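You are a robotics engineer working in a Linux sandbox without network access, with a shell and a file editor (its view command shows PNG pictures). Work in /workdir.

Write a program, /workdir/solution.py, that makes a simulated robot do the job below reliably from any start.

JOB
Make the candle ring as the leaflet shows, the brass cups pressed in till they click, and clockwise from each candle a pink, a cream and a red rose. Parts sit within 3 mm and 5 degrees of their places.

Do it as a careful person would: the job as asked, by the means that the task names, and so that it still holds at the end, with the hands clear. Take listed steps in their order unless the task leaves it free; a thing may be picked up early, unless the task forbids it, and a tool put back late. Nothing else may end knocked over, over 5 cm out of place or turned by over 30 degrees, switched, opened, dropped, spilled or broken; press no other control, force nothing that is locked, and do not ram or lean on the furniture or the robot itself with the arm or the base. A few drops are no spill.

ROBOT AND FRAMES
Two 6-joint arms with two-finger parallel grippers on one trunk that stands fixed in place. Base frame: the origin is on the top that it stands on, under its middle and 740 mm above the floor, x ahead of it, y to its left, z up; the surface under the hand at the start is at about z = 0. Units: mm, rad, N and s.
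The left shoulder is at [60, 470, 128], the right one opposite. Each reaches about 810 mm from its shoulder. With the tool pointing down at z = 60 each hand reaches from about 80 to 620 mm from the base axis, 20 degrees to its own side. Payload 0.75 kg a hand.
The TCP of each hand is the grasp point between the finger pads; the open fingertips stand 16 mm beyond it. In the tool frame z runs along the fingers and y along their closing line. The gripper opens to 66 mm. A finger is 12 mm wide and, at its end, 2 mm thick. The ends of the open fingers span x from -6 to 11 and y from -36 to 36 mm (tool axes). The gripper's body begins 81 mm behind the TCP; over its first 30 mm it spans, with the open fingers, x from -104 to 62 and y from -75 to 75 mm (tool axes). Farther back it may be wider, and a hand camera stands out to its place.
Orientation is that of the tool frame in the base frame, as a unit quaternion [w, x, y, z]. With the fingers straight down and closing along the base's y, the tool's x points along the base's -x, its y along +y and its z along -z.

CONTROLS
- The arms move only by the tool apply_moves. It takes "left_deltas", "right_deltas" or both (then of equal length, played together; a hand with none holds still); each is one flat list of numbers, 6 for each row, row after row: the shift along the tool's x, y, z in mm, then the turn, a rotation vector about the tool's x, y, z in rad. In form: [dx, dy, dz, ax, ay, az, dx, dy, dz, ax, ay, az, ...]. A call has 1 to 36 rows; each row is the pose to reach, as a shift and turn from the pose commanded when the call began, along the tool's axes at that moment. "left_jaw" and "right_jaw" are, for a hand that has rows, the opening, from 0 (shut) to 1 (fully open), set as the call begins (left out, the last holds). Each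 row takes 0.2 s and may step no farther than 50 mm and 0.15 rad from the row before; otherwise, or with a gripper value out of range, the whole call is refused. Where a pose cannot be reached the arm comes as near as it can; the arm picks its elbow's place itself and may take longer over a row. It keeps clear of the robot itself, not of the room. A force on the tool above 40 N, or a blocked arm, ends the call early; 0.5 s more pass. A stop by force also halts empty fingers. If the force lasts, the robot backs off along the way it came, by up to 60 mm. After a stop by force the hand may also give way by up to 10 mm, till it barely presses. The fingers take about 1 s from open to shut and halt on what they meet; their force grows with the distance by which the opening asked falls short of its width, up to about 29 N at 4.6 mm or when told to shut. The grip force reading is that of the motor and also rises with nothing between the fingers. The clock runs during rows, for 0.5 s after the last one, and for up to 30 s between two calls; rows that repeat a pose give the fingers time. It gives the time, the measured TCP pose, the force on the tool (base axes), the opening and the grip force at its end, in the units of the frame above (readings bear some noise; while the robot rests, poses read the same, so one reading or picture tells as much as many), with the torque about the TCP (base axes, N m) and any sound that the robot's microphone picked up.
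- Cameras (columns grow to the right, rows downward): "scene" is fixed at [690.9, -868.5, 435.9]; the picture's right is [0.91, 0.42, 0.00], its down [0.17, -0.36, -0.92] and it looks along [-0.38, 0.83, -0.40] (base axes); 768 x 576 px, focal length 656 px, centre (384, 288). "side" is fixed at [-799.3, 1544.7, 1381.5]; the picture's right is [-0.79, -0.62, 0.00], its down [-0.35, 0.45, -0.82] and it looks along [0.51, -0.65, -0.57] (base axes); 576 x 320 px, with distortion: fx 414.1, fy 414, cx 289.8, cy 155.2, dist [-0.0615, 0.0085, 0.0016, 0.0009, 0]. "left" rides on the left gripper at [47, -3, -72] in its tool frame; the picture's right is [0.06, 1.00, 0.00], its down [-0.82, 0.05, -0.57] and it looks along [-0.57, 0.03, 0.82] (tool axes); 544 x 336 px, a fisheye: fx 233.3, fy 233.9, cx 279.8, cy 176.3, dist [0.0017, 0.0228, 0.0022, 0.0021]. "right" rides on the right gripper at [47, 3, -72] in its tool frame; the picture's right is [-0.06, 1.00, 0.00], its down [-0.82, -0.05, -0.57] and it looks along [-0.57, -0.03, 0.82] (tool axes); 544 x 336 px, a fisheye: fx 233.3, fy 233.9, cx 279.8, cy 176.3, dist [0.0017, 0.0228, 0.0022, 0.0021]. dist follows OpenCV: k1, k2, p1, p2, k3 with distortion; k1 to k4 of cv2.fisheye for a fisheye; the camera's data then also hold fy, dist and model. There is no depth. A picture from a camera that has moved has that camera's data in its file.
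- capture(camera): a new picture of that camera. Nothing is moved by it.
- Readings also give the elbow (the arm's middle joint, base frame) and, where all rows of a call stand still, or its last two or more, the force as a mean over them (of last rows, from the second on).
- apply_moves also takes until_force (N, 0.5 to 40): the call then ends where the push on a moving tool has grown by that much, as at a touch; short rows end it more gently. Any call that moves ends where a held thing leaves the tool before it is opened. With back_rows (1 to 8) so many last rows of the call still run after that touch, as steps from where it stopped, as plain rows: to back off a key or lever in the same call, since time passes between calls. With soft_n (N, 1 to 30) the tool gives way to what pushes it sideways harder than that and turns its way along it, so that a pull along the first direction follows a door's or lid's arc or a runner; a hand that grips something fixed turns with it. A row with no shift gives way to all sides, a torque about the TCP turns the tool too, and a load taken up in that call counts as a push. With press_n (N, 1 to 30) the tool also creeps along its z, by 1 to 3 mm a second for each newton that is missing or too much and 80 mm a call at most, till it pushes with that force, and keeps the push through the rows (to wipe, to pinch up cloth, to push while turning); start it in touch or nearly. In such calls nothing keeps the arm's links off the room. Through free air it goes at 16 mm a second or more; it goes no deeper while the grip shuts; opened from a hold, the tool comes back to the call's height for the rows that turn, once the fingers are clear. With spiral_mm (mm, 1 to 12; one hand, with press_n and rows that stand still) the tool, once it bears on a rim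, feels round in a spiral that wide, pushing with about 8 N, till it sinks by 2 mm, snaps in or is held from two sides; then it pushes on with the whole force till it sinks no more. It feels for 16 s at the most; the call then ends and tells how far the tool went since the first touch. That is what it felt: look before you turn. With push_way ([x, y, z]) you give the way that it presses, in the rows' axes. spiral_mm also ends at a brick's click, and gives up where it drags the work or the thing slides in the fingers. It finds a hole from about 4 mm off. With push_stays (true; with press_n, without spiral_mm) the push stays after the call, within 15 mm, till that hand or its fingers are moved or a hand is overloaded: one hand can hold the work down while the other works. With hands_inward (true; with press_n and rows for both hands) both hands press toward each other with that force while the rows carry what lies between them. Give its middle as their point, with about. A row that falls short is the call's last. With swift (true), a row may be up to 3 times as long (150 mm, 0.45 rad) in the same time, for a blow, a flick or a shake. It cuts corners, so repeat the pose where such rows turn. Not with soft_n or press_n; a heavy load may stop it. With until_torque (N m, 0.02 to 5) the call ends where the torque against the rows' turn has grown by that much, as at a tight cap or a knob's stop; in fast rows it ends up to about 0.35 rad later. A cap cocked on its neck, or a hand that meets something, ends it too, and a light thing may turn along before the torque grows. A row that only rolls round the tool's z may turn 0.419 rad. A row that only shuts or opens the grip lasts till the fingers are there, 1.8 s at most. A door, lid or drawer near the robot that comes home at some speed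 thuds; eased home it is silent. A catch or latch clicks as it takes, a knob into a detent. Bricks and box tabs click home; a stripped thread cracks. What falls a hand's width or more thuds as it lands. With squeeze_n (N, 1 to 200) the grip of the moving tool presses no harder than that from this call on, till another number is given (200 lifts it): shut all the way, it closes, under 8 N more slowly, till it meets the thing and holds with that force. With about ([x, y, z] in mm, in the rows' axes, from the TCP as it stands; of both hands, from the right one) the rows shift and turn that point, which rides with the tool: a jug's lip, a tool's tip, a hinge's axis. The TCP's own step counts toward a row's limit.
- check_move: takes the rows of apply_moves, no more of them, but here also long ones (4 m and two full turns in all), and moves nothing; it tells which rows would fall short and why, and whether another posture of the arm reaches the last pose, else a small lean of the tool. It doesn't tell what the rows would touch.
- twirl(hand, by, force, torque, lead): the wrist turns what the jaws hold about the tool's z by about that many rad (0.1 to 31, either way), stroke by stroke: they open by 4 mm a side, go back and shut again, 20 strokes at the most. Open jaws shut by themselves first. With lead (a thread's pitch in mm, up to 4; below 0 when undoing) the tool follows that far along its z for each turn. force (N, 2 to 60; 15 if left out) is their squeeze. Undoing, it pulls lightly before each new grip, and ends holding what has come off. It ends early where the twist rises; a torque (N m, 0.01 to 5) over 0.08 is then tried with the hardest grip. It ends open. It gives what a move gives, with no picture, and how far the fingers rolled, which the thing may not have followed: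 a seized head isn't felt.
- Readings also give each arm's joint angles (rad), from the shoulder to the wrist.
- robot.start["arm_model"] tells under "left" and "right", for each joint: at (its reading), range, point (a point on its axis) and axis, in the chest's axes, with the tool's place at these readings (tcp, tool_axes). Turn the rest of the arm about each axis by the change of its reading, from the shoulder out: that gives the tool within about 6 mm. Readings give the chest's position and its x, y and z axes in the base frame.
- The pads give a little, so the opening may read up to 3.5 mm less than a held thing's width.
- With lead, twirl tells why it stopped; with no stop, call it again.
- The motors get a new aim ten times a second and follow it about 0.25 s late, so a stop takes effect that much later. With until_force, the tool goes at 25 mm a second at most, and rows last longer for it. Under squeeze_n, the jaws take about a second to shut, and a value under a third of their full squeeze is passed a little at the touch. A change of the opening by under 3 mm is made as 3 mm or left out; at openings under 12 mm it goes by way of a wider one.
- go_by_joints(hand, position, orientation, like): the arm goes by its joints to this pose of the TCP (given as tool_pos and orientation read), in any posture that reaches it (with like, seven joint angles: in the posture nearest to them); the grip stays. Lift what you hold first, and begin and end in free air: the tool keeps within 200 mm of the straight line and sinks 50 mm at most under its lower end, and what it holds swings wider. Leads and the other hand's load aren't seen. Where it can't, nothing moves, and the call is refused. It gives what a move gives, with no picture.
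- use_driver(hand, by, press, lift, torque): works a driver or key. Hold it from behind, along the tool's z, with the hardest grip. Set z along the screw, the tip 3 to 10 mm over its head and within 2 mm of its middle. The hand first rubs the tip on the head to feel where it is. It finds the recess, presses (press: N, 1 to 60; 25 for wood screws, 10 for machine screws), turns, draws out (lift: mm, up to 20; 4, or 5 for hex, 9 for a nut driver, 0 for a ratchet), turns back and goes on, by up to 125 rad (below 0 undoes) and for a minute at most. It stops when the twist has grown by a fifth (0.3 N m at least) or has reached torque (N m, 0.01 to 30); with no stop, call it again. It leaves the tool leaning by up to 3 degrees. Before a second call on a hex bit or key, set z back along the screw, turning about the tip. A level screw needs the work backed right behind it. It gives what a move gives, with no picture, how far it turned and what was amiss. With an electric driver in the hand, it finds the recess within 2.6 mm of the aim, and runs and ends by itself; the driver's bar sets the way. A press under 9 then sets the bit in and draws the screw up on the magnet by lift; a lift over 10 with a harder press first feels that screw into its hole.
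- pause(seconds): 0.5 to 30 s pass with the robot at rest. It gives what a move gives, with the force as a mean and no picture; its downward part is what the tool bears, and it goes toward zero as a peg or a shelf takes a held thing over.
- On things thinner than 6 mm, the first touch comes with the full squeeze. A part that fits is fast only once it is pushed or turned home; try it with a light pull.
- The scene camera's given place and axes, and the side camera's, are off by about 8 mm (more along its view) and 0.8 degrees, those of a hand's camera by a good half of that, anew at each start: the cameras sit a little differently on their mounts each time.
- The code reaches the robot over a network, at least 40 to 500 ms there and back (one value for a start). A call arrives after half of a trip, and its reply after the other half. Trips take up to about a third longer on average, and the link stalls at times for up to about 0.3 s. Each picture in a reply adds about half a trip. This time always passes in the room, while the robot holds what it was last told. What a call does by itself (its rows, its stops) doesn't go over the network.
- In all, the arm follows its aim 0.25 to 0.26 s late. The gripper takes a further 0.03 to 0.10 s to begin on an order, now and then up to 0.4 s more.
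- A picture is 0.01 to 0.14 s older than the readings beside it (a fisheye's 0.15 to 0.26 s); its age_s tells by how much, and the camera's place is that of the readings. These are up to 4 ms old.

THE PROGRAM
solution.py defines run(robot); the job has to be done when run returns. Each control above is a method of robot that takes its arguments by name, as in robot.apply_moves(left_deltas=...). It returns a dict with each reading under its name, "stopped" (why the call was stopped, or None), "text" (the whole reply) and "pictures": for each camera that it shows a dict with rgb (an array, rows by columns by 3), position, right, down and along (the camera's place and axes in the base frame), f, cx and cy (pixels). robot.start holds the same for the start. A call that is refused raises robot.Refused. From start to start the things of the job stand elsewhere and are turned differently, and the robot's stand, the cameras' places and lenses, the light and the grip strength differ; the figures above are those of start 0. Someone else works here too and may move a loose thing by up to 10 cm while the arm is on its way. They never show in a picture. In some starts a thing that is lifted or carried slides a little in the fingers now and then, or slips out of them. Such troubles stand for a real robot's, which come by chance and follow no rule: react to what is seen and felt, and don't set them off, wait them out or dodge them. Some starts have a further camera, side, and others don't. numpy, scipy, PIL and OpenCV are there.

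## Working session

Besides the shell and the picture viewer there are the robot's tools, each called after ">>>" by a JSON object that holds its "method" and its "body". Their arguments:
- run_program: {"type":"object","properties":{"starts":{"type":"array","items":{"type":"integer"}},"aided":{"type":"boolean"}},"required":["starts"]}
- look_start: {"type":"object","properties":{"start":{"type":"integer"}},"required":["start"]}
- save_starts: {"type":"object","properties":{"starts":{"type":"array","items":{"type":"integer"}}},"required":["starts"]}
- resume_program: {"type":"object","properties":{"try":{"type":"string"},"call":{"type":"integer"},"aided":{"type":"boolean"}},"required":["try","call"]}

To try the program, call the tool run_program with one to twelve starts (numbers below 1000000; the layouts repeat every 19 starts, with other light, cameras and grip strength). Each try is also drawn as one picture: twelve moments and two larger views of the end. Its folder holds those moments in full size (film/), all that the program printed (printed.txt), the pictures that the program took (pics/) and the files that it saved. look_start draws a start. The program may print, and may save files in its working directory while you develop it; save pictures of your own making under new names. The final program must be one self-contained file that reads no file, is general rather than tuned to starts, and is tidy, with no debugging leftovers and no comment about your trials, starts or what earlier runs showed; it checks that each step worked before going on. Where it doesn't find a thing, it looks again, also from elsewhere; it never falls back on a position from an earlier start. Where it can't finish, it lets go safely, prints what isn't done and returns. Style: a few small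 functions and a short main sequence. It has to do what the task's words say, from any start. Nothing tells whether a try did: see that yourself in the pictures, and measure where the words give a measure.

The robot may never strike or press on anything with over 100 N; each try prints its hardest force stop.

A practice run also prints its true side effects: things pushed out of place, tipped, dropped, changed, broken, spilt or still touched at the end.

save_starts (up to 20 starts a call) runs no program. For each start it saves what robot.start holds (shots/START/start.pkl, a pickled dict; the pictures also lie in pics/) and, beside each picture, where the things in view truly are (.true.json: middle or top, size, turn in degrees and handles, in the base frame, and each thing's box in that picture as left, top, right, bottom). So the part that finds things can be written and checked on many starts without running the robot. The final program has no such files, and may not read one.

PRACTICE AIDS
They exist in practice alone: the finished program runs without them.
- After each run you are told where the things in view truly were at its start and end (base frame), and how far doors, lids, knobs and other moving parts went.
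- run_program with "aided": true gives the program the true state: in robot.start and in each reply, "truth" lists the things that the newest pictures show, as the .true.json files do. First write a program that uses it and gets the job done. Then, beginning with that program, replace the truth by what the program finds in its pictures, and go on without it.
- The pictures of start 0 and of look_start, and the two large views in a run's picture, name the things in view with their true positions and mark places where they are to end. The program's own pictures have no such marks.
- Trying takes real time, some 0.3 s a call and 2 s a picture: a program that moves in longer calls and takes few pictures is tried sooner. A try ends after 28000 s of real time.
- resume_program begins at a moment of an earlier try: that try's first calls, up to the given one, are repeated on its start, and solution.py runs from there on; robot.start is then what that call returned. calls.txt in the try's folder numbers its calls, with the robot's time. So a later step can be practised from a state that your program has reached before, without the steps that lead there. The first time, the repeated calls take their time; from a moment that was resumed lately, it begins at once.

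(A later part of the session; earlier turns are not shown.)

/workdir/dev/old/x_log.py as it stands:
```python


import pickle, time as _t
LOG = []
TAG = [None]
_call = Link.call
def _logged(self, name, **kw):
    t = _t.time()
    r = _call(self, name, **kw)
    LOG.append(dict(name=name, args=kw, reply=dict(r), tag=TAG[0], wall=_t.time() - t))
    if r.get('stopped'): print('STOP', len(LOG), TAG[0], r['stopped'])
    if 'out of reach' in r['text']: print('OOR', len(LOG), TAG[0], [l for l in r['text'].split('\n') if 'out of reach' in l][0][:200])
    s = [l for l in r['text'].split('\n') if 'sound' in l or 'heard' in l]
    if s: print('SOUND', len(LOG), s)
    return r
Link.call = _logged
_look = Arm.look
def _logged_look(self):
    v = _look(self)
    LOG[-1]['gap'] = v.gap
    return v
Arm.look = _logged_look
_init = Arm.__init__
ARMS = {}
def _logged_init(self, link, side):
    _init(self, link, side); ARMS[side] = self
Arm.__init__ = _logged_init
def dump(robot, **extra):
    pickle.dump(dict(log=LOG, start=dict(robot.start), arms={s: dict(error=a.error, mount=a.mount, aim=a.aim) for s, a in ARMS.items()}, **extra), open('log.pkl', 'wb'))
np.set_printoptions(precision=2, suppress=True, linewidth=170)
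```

```bash
cd /workdir/dev; wc -l m*.py x_log.py; cat m0_head.py m1_arm.py
```

```text
  204 m0_head.py
  200 m1_arm.py
  109 m2_ring.py
   74 m3_fit.py
   35 m3z_kinds.py
   87 m4_room.py
  164 m5_see.py
  146 m6_bench.py
  303 m7_work.py
   57 m8_main.py
   58 x_log.py
 1437 total
from itertools import product

import cv2
import numpy as np
from scipy import ndimage
from scipy.optimize import least_squares
from scipy.signal import fftconvolve
from scipy.spatial.distance import cdist
from scipy.spatial.transform import Rotation

EX, EY, EZ = np.eye(3)
inv = np.linalg.inv
norm = np.linalg.norm


class Trouble(Exception):
    pass


class Record:
    def __init__(self, **fields):
        self.__dict__.update(fields)


def unit(v):
    return np.asarray(v, float) / norm(v)


def rot(v):
    return cv2.Rodrigues(np.asarray(v, float))[0]


def rotvec(R):
    return Rotation.from_matrix(R).as_rotvec()


def pose(R, p):
    T = np.eye(4)
    T[:3, :3], T[:3, 3] = R, p
    return T


def motion(d):
    return pose(rot(d[3:]), d[:3])


def delta(A, B):
    D = inv(A) @ B
    return np.r_[D[:3, 3], rotvec(D[:3, :3])]


def shifted(T, v):
    return pose(T[:3, :3], T[:3, 3] + v)


def drawn_back(T, distance):
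    return shifted(T, -distance * T[:3, 2])


def carry(T, points):
    return np.asarray(points, float) @ T[:3, :3].T + T[:3, 3]


def ramp(x, low, high):
    return np.clip((x - low) / (high - low), 0, 1)


def heading(angle):
    return np.stack([np.cos(angle), np.sin(angle), 0 * angle], -1)


def spot(x, y, turn=0.0):
    return pose(rot(EZ * turn), [x, y, 0])


def along(p, axis, up=EZ):
    """A frame at p with its z along the axis and its x as near to up as can be."""
    axis = unit(axis)
    x = unit(up - axis * (axis @ up) + np.cross(axis, EY) * 1e-6)
    return pose(np.c_[x, np.cross(axis, x), axis], p)


def tool(p, azimuth=0.0, tilt=0.0, roll=0.0):
    """Tool pose whose fingers lean by tilt toward azimuth, the camera under them."""
    return pose(rot(EZ * azimuth) @ rot(EY * (np.pi - tilt)) @ rot(EZ * roll), p)


SIDE = {"left": 1.0, "right": -1.0}
JOINT_LOW = np.array([-2.9, -1.7, 0.1, -2.9, 0.15, -2.9])
JOINT_HIGH = np.array([2.9, 1.17, 3.0, 2.9, 2.14, 2.9])
UPPER_ARM, FOREARM, HAND = np.array([59.55, 0.0, 300.0]), 300.0, 199.7


def shoulder(side):
    return np.array([60.0, 470.0 * SIDE[side], 128.0])


def chain(side, q):
    """Tool pose, joint axes and the points shoulder, elbow and wrist."""
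    s = -SIDE[side]
    R1 = rot(EZ * s * q[0])
    R2 = R1 @ rot(EY * q[1])
    R3 = R2 @ rot(EY * q[2])
    R4 = R3 @ rot(EZ * s * q[3])
    R5 = R4 @ rot(EY * q[4])
    R6 = R5 @ rot(EZ * s * q[5])
    elbow = shoulder(side) + R2 @ UPPER_ARM
    wrist = elbow + R3[:, 2] * FOREARM
    axes = np.array([s * EZ, R1[:, 1], R1[:, 1], s * R3[:, 2], R4[:, 1], s * R5[:, 2]])
    return pose(R6, wrist + R6[:, 2] * HAND), axes, np.array([shoulder(side), elbow, wrist])


def fk(side, q):
    return chain(side, q)[0]


def ik(side, T):
    s = -SIDE[side]
    w = T[:3, 3] - T[:3, 2] * HAND - shoulder(side)
    a, b, d = norm(UPPER_ARM), FOREARM, norm(w)
    yaw = np.arctan2(w[1], w[0])
    upper = np.arctan2(np.hypot(w[0], w[1]), w[2]) - np.arccos(np.clip((a * a + d * d - b * b) / (2 * a * d), -1, 1))
    fore = upper + np.pi - np.arccos(np.clip((a * a + b * b - d * d) / (2 * a * b), -1, 1))
    lean = upper - np.arctan2(UPPER_ARM[0], UPPER_ARM[2])
    M = (rot(EZ * yaw) @ rot(EY * fore)).T @ T[:3, :3]
    return np.array([s * yaw, lean, fore - lean, s * np.arctan2(M[1, 2], M[0, 2]),
                     np.arccos(np.clip(M[2, 2], -1, 1)), s * np.arctan2(M[2, 1], -M[2, 0])])


def within_limits(q):
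    return q[2] > 0.45 and np.all(q > JOINT_LOW) and np.all(q < JOINT_HIGH)


# Hue, its leeway (both in degrees) and the least and greatest saturation, with the table as neutral.
COLOURS = {"rosy": (-27, 33, .17, 9), "cream": (76, 20, .06, .27), "brass": (76, 21, .19, 9), "green": (106, 12, .2, 9),
           "leaf": (137, 19, .14, 9), "wood": (52, 24, .07, .3)}


class View:
    """A hand camera's picture, with the camera's true pose T."""

    def __init__(self, picture):
        self.rgb = picture["rgb"]
        self.f = np.array([picture["f"], picture["fy"]])
        self.centre = np.array([picture["cx"], picture["cy"]])
        self.k = picture["dist"]
        U, _, V = np.linalg.svd(np.array([picture["right"], picture["down"], picture["along"]]).T)
        self.T = self.read = pose(U @ V, picture["position"])

    def bend(self, a):
        b = a * a
        return a * (1 + b * (self.k[0] + b * (self.k[1] + b * (self.k[2] + b * self.k[3]))))

    def pixels(self, points, T=None):
        T = self.T if T is None else T
        C = (points - T[:3, 3]) @ T[:3, :3]
        r = np.hypot(C[..., 0], C[..., 1]) + 1e-9
        return C[..., :2] * (self.bend(np.arctan2(r, C[..., 2])) / r)[..., None] * self.f + self.centre

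    def rays(self, uv):
        m = (np.asarray(uv, float) - self.centre) / self.f
        r = np.hypot(m[..., 0], m[..., 1]) + 1e-9
        angles = np.linspace(0, 1.6, 800)
        a = np.interp(r, self.bend(angles), angles)
        return np.concatenate([m * (np.sin(a) / r)[..., None], np.cos(a)[..., None]], -1) @ self.T[:3, :3].T

    def sample(self, image, points):
        uv = self.pixels(points.reshape(-1, 3)).astype(np.float32)
        rows = np.pad(uv, [(0, -len(uv) % 256), (0, 0)]).reshape(-1, 256, 2)
        values = cv2.remap(image, rows, None, cv2.INTER_LINEAR).reshape(rows.size // 2, -1)
        return values[:len(uv)].reshape(points.shape[:-1] + image.shape[2:])

    def maps(self, *names):
        """How much each pixel shows each of the named things, from 0 to 1."""
        tint, level = self.arm.tint, float(self.arm.level)
        r, g, b = cv2.split(np.minimum(self.rgb / tint, 255 / tint.max()).astype(np.float32) / level)
        strength, hue = cv2.cartToPolar((r - g) / (r + g + 1 / 16), (g - b) / (g + b + 1 / 16), angleInDegrees=True)
        return np.dstack([self.map(name, g, b, np.maximum(r, g), hue, strength) for name in names]).astype(np.float32)

    def map(self, name, *planes):
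        g, b, light, hue, strength = planes
        if name == "light":
            return 2.5 * np.log(light + .2)
        if name == "wax":
            return 6 * np.log(g + b + .4)
        if name == "stem":
            return cv2.morphologyEx(self.map("green", *planes), cv2.MORPH_TOPHAT, np.ones((17, 17)))
        if name == "white":
            return np.clip(28 * (b - g) / (g + b + .005), -1, 1) * ramp(strength, .12, .08) * ramp(light, .35, .5)
        if name == "scene":
            return np.maximum(ramp(light, .25, .33), ramp(strength, .12, .2)) * (1 - self.arm.fingers * (self.gap > 62))
        if name == "clear":
            return self.map("scene", *planes) * (1 - cv2.dilate(self.map("green", *planes) - self.map("stem", *planes), np.ones((3, 3))))
        if name.startswith("not "):
            return 1 - self.map(name[4:], *planes)
        middle, leeway, low, high = COLOURS[name]
        return (ramp(abs((hue - middle + 180) % 360 - 180), leeway + 5, leeway - 5)
                * ramp(strength, low * .65, low * 1.35) * ramp(strength, high * 1.15, high * .85))


def grid(centre, half, step, z):
    a = np.arange(-half, half + step / 2, step)
    X, Y = np.meshgrid(centre[0] + a, centre[1] - a)
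    return np.stack([X, Y, np.full_like(X, z)], -1)


ERROR_SPREAD = np.r_[np.radians([.5, .5, .5, 3.5, 2, 3]), np.radians([.05, .08, .2, .15]),
                     4, 4, 7, np.radians([.4, .4, .4]), 5, 2, 1, np.radians([.25, .25, .25])]
STIFFNESS = np.array([100, 250, 300, 125, 125, 100])
JOINT_SETS = np.array(list(np.ndindex(*[2] * 6)))


def gravity_load(side, q):
    """Torque of the arm's weight on the shoulder, elbow, forearm and wrist joints, in N m."""
    T, axes, (base, elbow, wrist) = chain(side, q)
    hand, fore = carry(T, [-12, 0, -110]), (elbow + wrist) / 2
    levers = [.8 * .7 * (elbow - base) + .75 * (fore - base) + .7 * (hand - base),
              .75 * (fore - elbow) + .7 * (hand - elbow), .7 * (hand - wrist), .7 * (hand - wrist)]
    return np.array([.00981 * (a[1] * d[0] - a[0] * d[1]) for a, d in zip(axes[1:5], levers)])


class Arm:
    """One arm, commanded in true poses."""

    def __init__(self, link, side):
        self.link, self.side = link, side
        self.error = np.zeros(len(ERROR_SPREAD))
        self.held = None
        self.aim = self.reading()
        self.mount = inv(self.aim) @ View(link.last["pictures"][side]).read

    def reading(self):
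        w, x, y, z = self.link.last[self.side + "_orientation"]
        return pose(Rotation.from_quat([x, y, z, w]).as_matrix(), self.link.last[self.side + "_tool_pos"])

    def joints(self):
        return ik(self.side, self.reading())

    def gap(self):
        return self.link.last[self.side + "_finger_gap"]

    def stand(self, error):
        centre = pose(np.eye(3), shoulder(self.side))
        return centre @ motion(error[16:22]) @ inv(centre)

    def bent(self, load, error):
        return error[:6] + np.r_[0, error[6:10] * load, 0]

    def true_pose(self, q):
        return self.stand(self.error) @ fk(self.side, q + self.bent(gravity_load(self.side, q), self.error))

    def joints_for(self, T):
        q = ik(self.side, inv(self.stand(self.error)) @ T)
        return q - self.bent(gravity_load(self.side, q), self.error)

    def here(self):
        return self.true_pose(self.joints())

    def jacobian(self, q, point):
        T, axes, (base, elbow, wrist) = chain(self.side, q)
        return np.c_[np.cross(axes, carry(T, point) - [base, base, elbow, wrist, wrist, wrist]), axes].T

    def poses(self, view, error):
        """Where the tool and the camera were when the picture was taken, given the arm's errors."""
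        T = self.stand(error) @ fk(self.side, view.q + self.bent(view.load, error))
        return T, T @ self.mount @ motion(error[10:16])

    def locate(self, view):
        view.tool, view.T = self.poses(view, self.error)

    def look(self):
        self.link.call("pause", seconds=.8)
        view = View(self.link.call("capture", camera=self.side)["pictures"][self.side])
        view.arm, view.gap = self, self.gap()
        view.q = ik(self.side, view.read @ inv(self.mount))
        view.load = gravity_load(self.side, view.q)
        self.locate(view)
        return view

    def sync(self):
        """Give the arm an absolute aim, so that the commanded pose is known exactly."""
        self.aim = self.reading()
        x, y, z, w = Rotation.from_matrix(self.aim[:3, :3]).as_quat()
        self.link.call("go_by_joints", hand=self.side, position=self.aim[:3, 3].tolist(), orientation=[w, x, y, z],
                       like=self.link.last[self.side + "_joint angles"])

    def send(self, aims, jaw=None, **options):
        """Play joint aims as rows, split where a step would be too long."""
        rows = []
        for q in aims:
            A, B = rows[-1] if rows else self.aim, fk(self.side, q)
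            d = delta(A, B)
            n = int(max(norm(d[:3]) / 48, norm(d[3:]) / .145)) + 1
            rows += [A @ motion(d * k / n) for k in range(1, n + 1)]
        if jaw is not None:
            options[self.side + "_jaw"] = float(np.clip(jaw / 66, 0, 1))
        for k in range(0, len(rows), 36):
            part = rows[k:k + 36]
            options[self.side + "_deltas"] = np.concatenate([delta(self.aim, T) for T in part]).tolist()
            reply = self.link.call("apply_moves", **options)
            self.aim = part[-1]
            if reply["stopped"] or "out of reach" in reply["text"]:
                self.sync()
            if reply["stopped"]:
                self.held = None if "left the tool" in reply["stopped"] else self.held
                raise Trouble(f"the {self.side} arm stopped: {reply['stopped']}")

    def allows(self, joints):
        """Whether the robot, which keeps well away from its own body, lets the arm go to the first of these joint angles."""
        T = fk(self.side, joints[0])
        inward = min((np.array([shoulder(self.side), [0, 0, 0]]) - T[:3, 3]) * [1, 1, 0], key=norm)
        if norm(inward) > 220 or T[2, 3] > 150:
            return True
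        path = [fk(self.side, q) for q in [*np.linspace(self.joints(), joints[-1], 6), joints[0]]] + [shifted(T, 4 * unit(inward))]
        text = self.link.call("check_move", **{self.side + "_deltas": np.concatenate([delta(self.aim, X) for X in path]).tolist()})["text"]
        if "every" not in text: note("   check", T[:3, 3], text[:120])
        return f"{len(path)} (" not in text

    def aim_for(self, q, way):
        """The aim that holds the joints at q against sag and, moving the given way, friction."""
        load = gravity_load(self.side, q)
        sag = np.array([0, 4 + 3 * load[0], 5, 8 * load[2], 2 + 8 * load[3], 0]) / 1000
        band = np.array([2.5, 8.5 + 1.7 * abs(load[0]), 7.5, 3, 3.5, 3]) / 1000
        return q - sag + way * band

    def follow(self, path, extra=0, **options):
        """Run along a joint path and come to rest at its end."""
        ways = np.clip(np.diff(path, axis=0, prepend=[self.joints()]) / 3e-4, -1, 1)
        aims = [self.aim_for(q, way) + extra for q, way in zip(path, ways)]
        self.send([*aims, aims[-1], self.aim_for(path[-1], np.zeros(6))], **options)

    def settle(self, T, point=(0, 0, 0), within=1.0, upright=.4, tries=6):
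        """Correct till a point that rides with the tool is where the pose T would put it."""
        weights, trim = np.array([1, 1, upright, 35, 35, 35]), np.zeros((2, 6))
        for _ in range(tries):
            q, now = self.joints(), self.here()
            miss = np.r_[carry(T, point) - carry(now, point), now[:3, :3] @ delta(now, T)[3:]] * weights
            if _ > 4: note("   settle", miss / weights * [1, 1, 1, 57, 57, 57])
            if norm(miss) < within:
                break
            J = self.jacobian(q, point) * weights[:, None]
            steps = [np.linalg.solve((J * used).T @ (J * used) + 64 * np.eye(6), (J * used).T @ miss) for used in JOINT_SETS]
            step = min(steps, key=lambda s: norm(miss - J @ s) ** 2 + norm(J * (s != 0) * .0015) ** 2)
            if not step.any():
                break
            ways = np.array([step < 0, step > 0])
            self.follow([q + step], extra=(trim * ways).sum(0))
            trim += .7 * ways * np.clip(q + step - self.joints(), -.004, .004)

    def push_down(self, T, point, force):
        """Aim at the pose T, and beyond it by as much as the soft joints yield under this force."""
        q = self.joints_for(T)
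        torque = self.jacobian(q, point)[2] * -force / 1000
        aim, now = self.aim_for(q, np.clip(torque * 5, -1, 1)) + torque / STIFFNESS, ik(self.side, self.aim)
        self.send([now + (aim - now) * share for share in (.25, .5, .75, 1, 1, 1)])

    def swing(self, *stops, **options):
        """Go by the joints through the given joint positions."""
        path = [self.joints()]
        for a, b in zip([path[0], *stops], stops):
            n = int(max(np.abs(b - a).max() / .13, norm((fk(self.side, a) - fk(self.side, b))[:3, 3]) / 40)) + 2
            path += [a + (b - a) * (1 - np.cos(np.pi * k / n)) / 2 for k in range(1, n + 1)]
        self.follow(path[1:], **options)

    def grip(self, gap, **options):
        """Set the jaw and wait till the fingers have stopped."""
        for _ in range(4):
            before = self.gap()
            self.link.call("apply_moves", **{self.side + "_deltas": [0.0] * 6, self.side + "_jaw": gap / 66}, **options)
            if abs(self.gap() - gap) < 1.5 or abs(self.gap() - before) < 1:
                break
        return self.gap()

    def line(self, *stops, step=25):
        """Go in straight lines through the given poses."""
        path = []
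        for A, B in zip([self.here(), *stops], stops):
            d = delta(A, B)
            n = int(max(norm(d[:3]) / step, norm(d[3:]) / .1)) + 1
            path += [self.joints_for(A @ motion(d * k / n)) for k in range(1, n + 1)]
        self.follow(path)

    def back_off(self, distance):
        """Draw the hand back along its fingers, as far as the joints allow."""
        for far in range(distance, 0, -8):
            if within_limits(self.joints_for(T := drawn_back(self.here(), far))):
                return self.line(T, step=15)


class Link:
    """The robot, with its last readings kept."""

    def __init__(self, robot):
        self.robot, self.last, self.clicks = robot, robot.start, 0

    def call(self, name, **arguments):
        try:
            reply = getattr(self.robot, name)(**arguments)
        except self.robot.Refused as refusal:
            raise Trouble(f"refused: {refusal}")
        if "time" in reply:
            self.last = reply
            self.clicks += any("snap" in line or "click" in line for line in reply["text"].splitlines() if "heard" in line)
        return reply
```

```bash
cd /workdir/dev; cat m6_bench.py m4_room.py
```

```text
VIEWPOINTS = [(300, 160, 260, -2.2, .3), (170, 50, 250, -1.9, -.2), (320, 40, 190, -1.2, .1), (400, 0, 200, -1.0, .45),
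              (250, 110, 260, -1.2, .1), (330, 120, 230, -.7, -.1), (190, 90, 220, -.5, -.4), (200, 70, 220, .7, -.3),
              (450, 240, 190, .7, -.3), (480, 190, 200, 1.2, -.5), (210, 170, 200, .5, -.5), (220, 250, 190, -1.0, -.4),
              (260, 60, 200, -2.0, -.1), (180, 160, 190, -2.4, 0), (240, 450, 200, -1.8, -.4), (380, 440, 220, -1.8, -.4),
              (460, 420, 200, -1.5, -.4), (320, 410, 280, -2.7, -.5), (230, 480, 250, -1.7, -.6), (390, 420, 300, .8, -.1)]
ROBOT = [solid(spot(0, 0), 0, 400, 52)] + [solid(spot(60, y), 0, *size) for y in (470, -470) for size in ((170, 70), (20, 112))]
TURNS = np.arange(24) * np.pi / 12


class Bench:
    """The arms, and what is known of the things before them."""

    def __init__(self, robot):
        link = Link(robot)
        self.arms = left, right = Arm(link, "left"), Arm(link, "right")
        left.other, right.other = right, left
        self.ring, self.loose, self.placed, self.failures = None, [], [], []
        self.furniture = [solid(spot(0, 0), 0, 125, 3000), solid(pose(rot(EY * .5), [500, 190, 0]), 0, 350, 0, (3, 300))]
        self.doubt = np.eye(2 * len(ERROR_SPREAD))
        self.random = np.random.default_rng(1)

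    def seat(self, kind, hole):
        return Record(kind=kind, T=along(hole_at(self.ring, hole) + EZ * kind.seat, -EZ), score=1)

    def room(self, arm, floor=45, but=None, other_at=None):
        parts = self.loose + [self.seat(*step) for step in self.placed]
        solids = [solid(part.T, *size) for part in parts if part is not but for size in part.kind.bulk]
        if self.ring is not None:
            solids.append(solid(spot(*self.ring), 0, RING_TOP, 26, hollow=94))
        return Room([solid(spot(0, 0), -200, floor, 3000), *ROBOT, *self.furniture, *solids], arm.other, other_at)

    def go(self, arm, T, jaw=None):
        self.room(arm, other_at=()).travel(arm, T, jaw)

    def park(self, arm):
        T = tool([290, 400 * SIDE[arm.side], 270])
        if norm(delta(arm.here(), T)[:3]) > 30:
            self.go(arm, T)

    def look_at(self, arm, p, way, slant, distance=150, other_at=()):
        """A picture of the point from a free place, at about this slant from the vertical, along or against the way."""
        room, options = self.room(arm, other_at=other_at), []
        for turn, zenith, far in product(TURNS, slant + np.array([0, -.2, .15, -.45]), distance + np.array([0, 40, 90])):
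            sight = heading(turn) * np.sin(zenith) - EZ * np.cos(zenith)
            T = tool(p - sight * far, turn, zenith - .35) @ pose(np.eye(3), -arm.mount[:3, 3])
            free = min(room.distance(p - sight * np.arange(45, far, 15)[:, None]).min(), 12)
            worth = 2 * free + 20 * abs(heading(turn) @ way) - 25 * abs(zenith - slant) - far / 12 + self.random.random()
            options.append(Record(poses=[T], gap=66, worth=worth - norm(T[:3, 3] - shoulder(arm.side)) / 100, enough=25))
        best = room.choose(arm, options)
        if best.room < 8:
            raise Trouble("no place to look from")
        self.go(arm, best.poses[0], jaw=66)
        return arm.look()

    def survey(self, shake=0):
        """Look at the whole table with both hands, and find everything on it."""
        views = []
        for arm in self.arms:
            self.park(arm.other)
            s, room = SIDE[arm.side], self.room(arm, 125, other_at=())
            for x, y, z, turn, tilt in VIEWPOINTS + self.random.normal(size=(len(VIEWPOINTS), 5)) * [12, 12, 0, .15, .05] * shake:
                T = tool([x, y * s, z], turn * s, tilt)
                if room.choose(arm, [Record(poses=[T], gap=66, worth=0, enough=20)]).room > 8:
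                    room.travel(arm, T, jaw=66)
                    views.append(arm.look())
            self.park(arm)
            balance(arm, views)
        if not (self.fit_ring(views, *find_empty_ring(views)) if self.ring is None else self.track_ring(views)):
            raise Trouble("the ring is not to be seen")
        self.take_stock(views)

    def take_stock(self, views):
        rack = solid(find_plate(views, "white", RACK, 45), 0, RACK[2], 0, RACK[:2])
        block, leaflet = find_plate(views, "wood", BLOCK, 90), find_plate(views, "white", LEAFLET, 45, Room([rack]))
        self.furniture = [rack, solid(block, 0, BLOCK[2], 0, BLOCK[:2]), solid(spot(leaflet[0, 3] + 395, 0), 0, 900, 0, (200, 2000)),
                          solid(leaflet @ motion([-21, 0, 0, 0, .52, 0]) @ spot(50, 0), 0, 330, 0, (53, 215))]
        taken = [middle(self.seat(*step)) for step in self.placed]
        found, self.loose = find_parts(views, *TABLE, block, self.loose), []
        for part in found:
            missing = 3 - sum(kind is part.kind for kind in [*(kind for kind, _ in self.placed), *(part.kind for part in self.loose)])
            if all(norm(middle(part) - p) > 28 for p in taken) and part.score > (.3 if missing > 0 else .8):
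                self.loose.append(part)
        note("loose", *[f"{part.kind.name} {middle(part).round()} {part.score:.2f};" for part in self.loose])

    def kinds_at(self, hole):
        return [kind for kind, k in self.placed if k == hole]

    def landmark(self, view, p, hole):
        """Where the picture shows this hole, by its rim or its cup."""
        if norm(view.T[:3, 3] - p) > 340 or unit(view.T[:3, 3] - p)[2] < .45:
            return None
        if not self.kinds_at(hole):
            return rim_centre(view, p)
        if CUP in self.kinds_at(hole):
            brass = turned((-28, 13.5), (-26.5, 13.6), (-15 * (COLLAR in self.kinds_at(hole)), 13.1))
            T, agree, _ = fit_outline([view], [piece("brass", brass)], along(p, -EZ), [5, 5, .01, .001, .001, .001], (5, 3, 2, 1.5))
            return T[:3, 3] if agree > .45 else None

    def search_ring(self, views):
        """The ring's rough pose, from the pattern of its holes and of the parts in them."""
        points = grid(self.ring, 250, 2, RING_TOP)
        moss, light = vote(views, ["green", "light"], points)
        kernel = annulus(5, 7) - np.pad(annulus(0, 3.5), 4)
        empty, dark = np.maximum(cv2.filter2D(moss, -1, kernel), 0), ramp(cv2.filter2D(light, -1, kernel), -.3, .1)
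        images = [empty * (1 - dark if hole % 4 else dark) for hole in range(12)]
        for kind, hole in self.placed:
            if kind.spike:
                images[hole] = cv2.filter2D(vote(views, [kind.colour], points + EZ * (kind.seat + 22))[0], -1, annulus(0, 6))
        best = (0, self.ring)
        for turn in self.ring[2] + np.arange(-105, 105) * .03:
            steps = np.round(hole_at([0, 0, turn], np.arange(12)) / 2).astype(int)
            score = sum(np.roll(image, (y, -x), (0, 1)) for image, (x, y, _) in zip(images, steps)) - .1 * abs(turn - self.ring[2])
            best = max(best, (score.max(), np.r_[points.reshape(-1, 3)[score.argmax(), :2], turn]), key=lambda found: found[0])
        return best[1]

    def fit_ring(self, views, ring, marks, least=2):
        """Take over the ring's pose and the arms' errors that suit the marks, if enough of them agree."""
        if len(marks) < least:
            return False
        ring, errors, doubt, misses = adjust(self.arms, self.doubt, ring, marks)
        note("   ring", least, "".join("%x" % hole for _, hole, _ in marks[:16]), self.ring is not None and (ring - self.ring) * [1, 1, 100], "miss", misses[:16].round(1))
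        if np.mean(misses < 2) < .6 or len({hole for (_, hole, _), miss in zip(marks, misses) if miss < 2}) < least:
            return False
        self.ring, self.doubt = ring, doubt
        self.arms[0].error, self.arms[1].error = errors
        for view in views:
            view.arm.locate(view)
        return True

    def marks(self, views, ring):
        return [(view, hole, p) for view in views for hole in range(12) if (p := self.landmark(view, hole_at(ring, hole), hole)) is not None]

    def track_ring(self, views, hole=None):
        """Follow the ring, which lies loose; tells whether two of its holes, or the one that matters, were seen."""
        marks = self.marks(views, self.ring)
        return (self.fit_ring(views, self.ring, marks, 2 - any(k == hole for _, k, _ in marks))
                or self.fit_ring(views, ring := self.search_ring(views), self.marks(views, ring), 3))

    def overview(self, arm):
        """Two pictures of the whole ring, which is found anew in them."""
        views = [self.look_at(arm, np.r_[self.ring[:2], RING_TOP], way, .3, 230) for way in (EX, EY)]
        if not self.track_ring(views):
            raise Trouble("the ring is not to be seen")
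        return views


def solid(T, low, high, radius=0, half=(0, 0), hollow=0):
    """A box, cylinder or ring that reaches from low to high along the z of T."""
    return inv(T @ motion([0, 0, (low + high) / 2, 0, 0, 0])), (*half, (high - low) / 2, hollow, radius)


def hand_balls(gap):
    """The gripper as balls (x, y, z, radius) in the tool frame."""
    balls = []
    for z, wide, thick in [(15, 4.5, 1), (11, 5, 2), (6, 5.5, 3.5), (0, 7, 5), (-10, 10, 7.5), (-22, 13, 10), (-40, 15, 14), (-58, 10, 15)]:
        balls += [(2.5 + x * wide, s * (gap / 2 + thick), z, thick) for x in (-1, 0, 1) for s in (-1, 1)]
    balls += [(2, y, -84, 22) for y in range(-60, 61, 20)]
    balls += [(x, y, z, 24) for x, z in [(-68, -122), (-98, -112), (-88, -140), (-30, -112)] for y in (-9, 9)]
    return np.array(balls + [(52, 0, -82, 16), (33, 0, -90, 16), (-8, 0, -120, 33), (0, 0, -160, 40), (0, 0, -200, 42)], float)


def arm_balls(arm, joints, gap, load=None):
    """Balls round the hand, its load and the arm's links, for each set of joint angles."""
    hand, t = hand_balls(gap), np.linspace(0, 1, 8)[1:-1, None]
    for low, high, radius in load.kind.bulk if load else ():
        hand = np.r_[hand, [(*carry(load.T, EZ * z), radius) for z in np.arange(low, high, 14) + min(7, (high - low) / 2)]]
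    balls = []
    for q in joints:
        _, _, (base, elbow, wrist) = chain(arm.side, q)
        links = np.r_[base + (elbow - base) * t[3:], [elbow], elbow + (wrist - elbow) * t]
        balls.append(np.r_[np.c_[carry(arm.true_pose(q), hand[:, :3]), hand[:, 3]], np.c_[links, np.full(len(links), 38)]])
    return np.array(balls)


class Room:
    """What an arm keeps clear of: solids, and with poses the other arm too, where it is and at those poses."""

    def __init__(self, solids, other=None, poses=None):
        self.frames, self.sizes = map(np.array, zip(*solids))
        self.balls = np.array([[0, 0, -999, 0]])
        if poses is not None:
            joints = [other.joints(), *map(other.joints_for, poses)]
            self.balls = np.concatenate(arm_balls(other, joints, other.gap(), other.held))

    def distance(self, points):
        flat = points.reshape(-1, 3)
        x, y, z = abs(self.frames[:, :3, :3] @ flat.T + self.frames[:, :3, 3:]).swapaxes(0, 1)
        hx, hy, hz, hollow, radius = self.sizes.T[..., None]
        across, up = abs(np.hypot(np.maximum(x - hx, 0), np.maximum(y - hy, 0)) - hollow) - radius, z - hz
        solids = np.where((across > 0) & (up > 0), np.hypot(across, up), np.maximum(across, up)).min(0)
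        return np.minimum(solids, (cdist(flat, self.balls[:, :3]) - self.balls[:, 3]).min(1)).reshape(points.shape[:-1])

    def clearance(self, arm, joints, gap, load=None):
        balls = arm_balls(arm, joints, gap, load)
        return self.distance(balls[..., :3]) - balls[..., 3]

    def choose(self, arm, options):
        """The best option (poses, gap, worth, enough) in reach; its clearance counts up to enough."""
        best = Record(merit=-np.inf, room=-np.inf)
        for option in sorted(options, key=lambda option: -option.worth - option.enough):
            if option.worth + option.enough <= best.merit:
                break
            if within_limits(ik(arm.side, option.poses[0])) and all(map(within_limits, joints := [*map(arm.joints_for, option.poses)])):
                option.room = min(self.clearance(arm, joints, option.gap).min(), option.enough)
                option.merit, option.arm = option.worth + option.room + 2 * min(option.room - 2, 0), arm
                if option.merit > best.merit and (option.room < -6 or arm.allows(joints)):
                    best = option
        return best

    def travel(self, arm, T, jaw=None):
        """Go to the pose T by a way that touches nothing."""
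        start, end = arm.joints(), arm.joints_for(T)
        gap = max(arm.gap(), jaw or 0)
        ends = self.clearance(arm, [start, end], gap, arm.held)
        best, random = (-np.inf, None), np.random.default_rng(0)
        for k in range(300):
            lift = np.array([0, -1, .3, 0, 0, 0]) * (.1 + k % 80 * .008)
            vias = [start + (end - start) * s + lift + random.normal(size=6) * (k % 120) * .004 for s in [(), (.5,), (0, 1), (0,), (1,)][k % 5]]
            stops = [*(np.clip(via, JOINT_LOW, JOINT_HIGH) for via in vias), end]
            path = np.concatenate([np.linspace(a, b, int(abs(b - a).max() / .06) + 3) for a, b in zip([start, *stops], stops)])
            wanted = np.minimum(*(room + 20 * norm(path - q, axis=1)[:, None] for room, q in zip(ends, (start, end)))) - 2
            spare = (self.clearance(arm, path, gap, arm.held) - np.minimum(wanted, 18)).min()
            best = max(best, (spare, stops), key=lambda way: way[0])
            if best[0] >= -k / 30:
                break
        if k > 30: note("   travel", arm.side, ends.min(1), k, best[0])
        if best[0] < -15:
            raise Trouble(f"no free way for the {arm.side} arm")
        arm.swing(*best[1], jaw=jaw)
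        if norm(delta(T, arm.here())[:3]) > 30:
            raise Trouble(f"the {arm.side} arm fell short")
```

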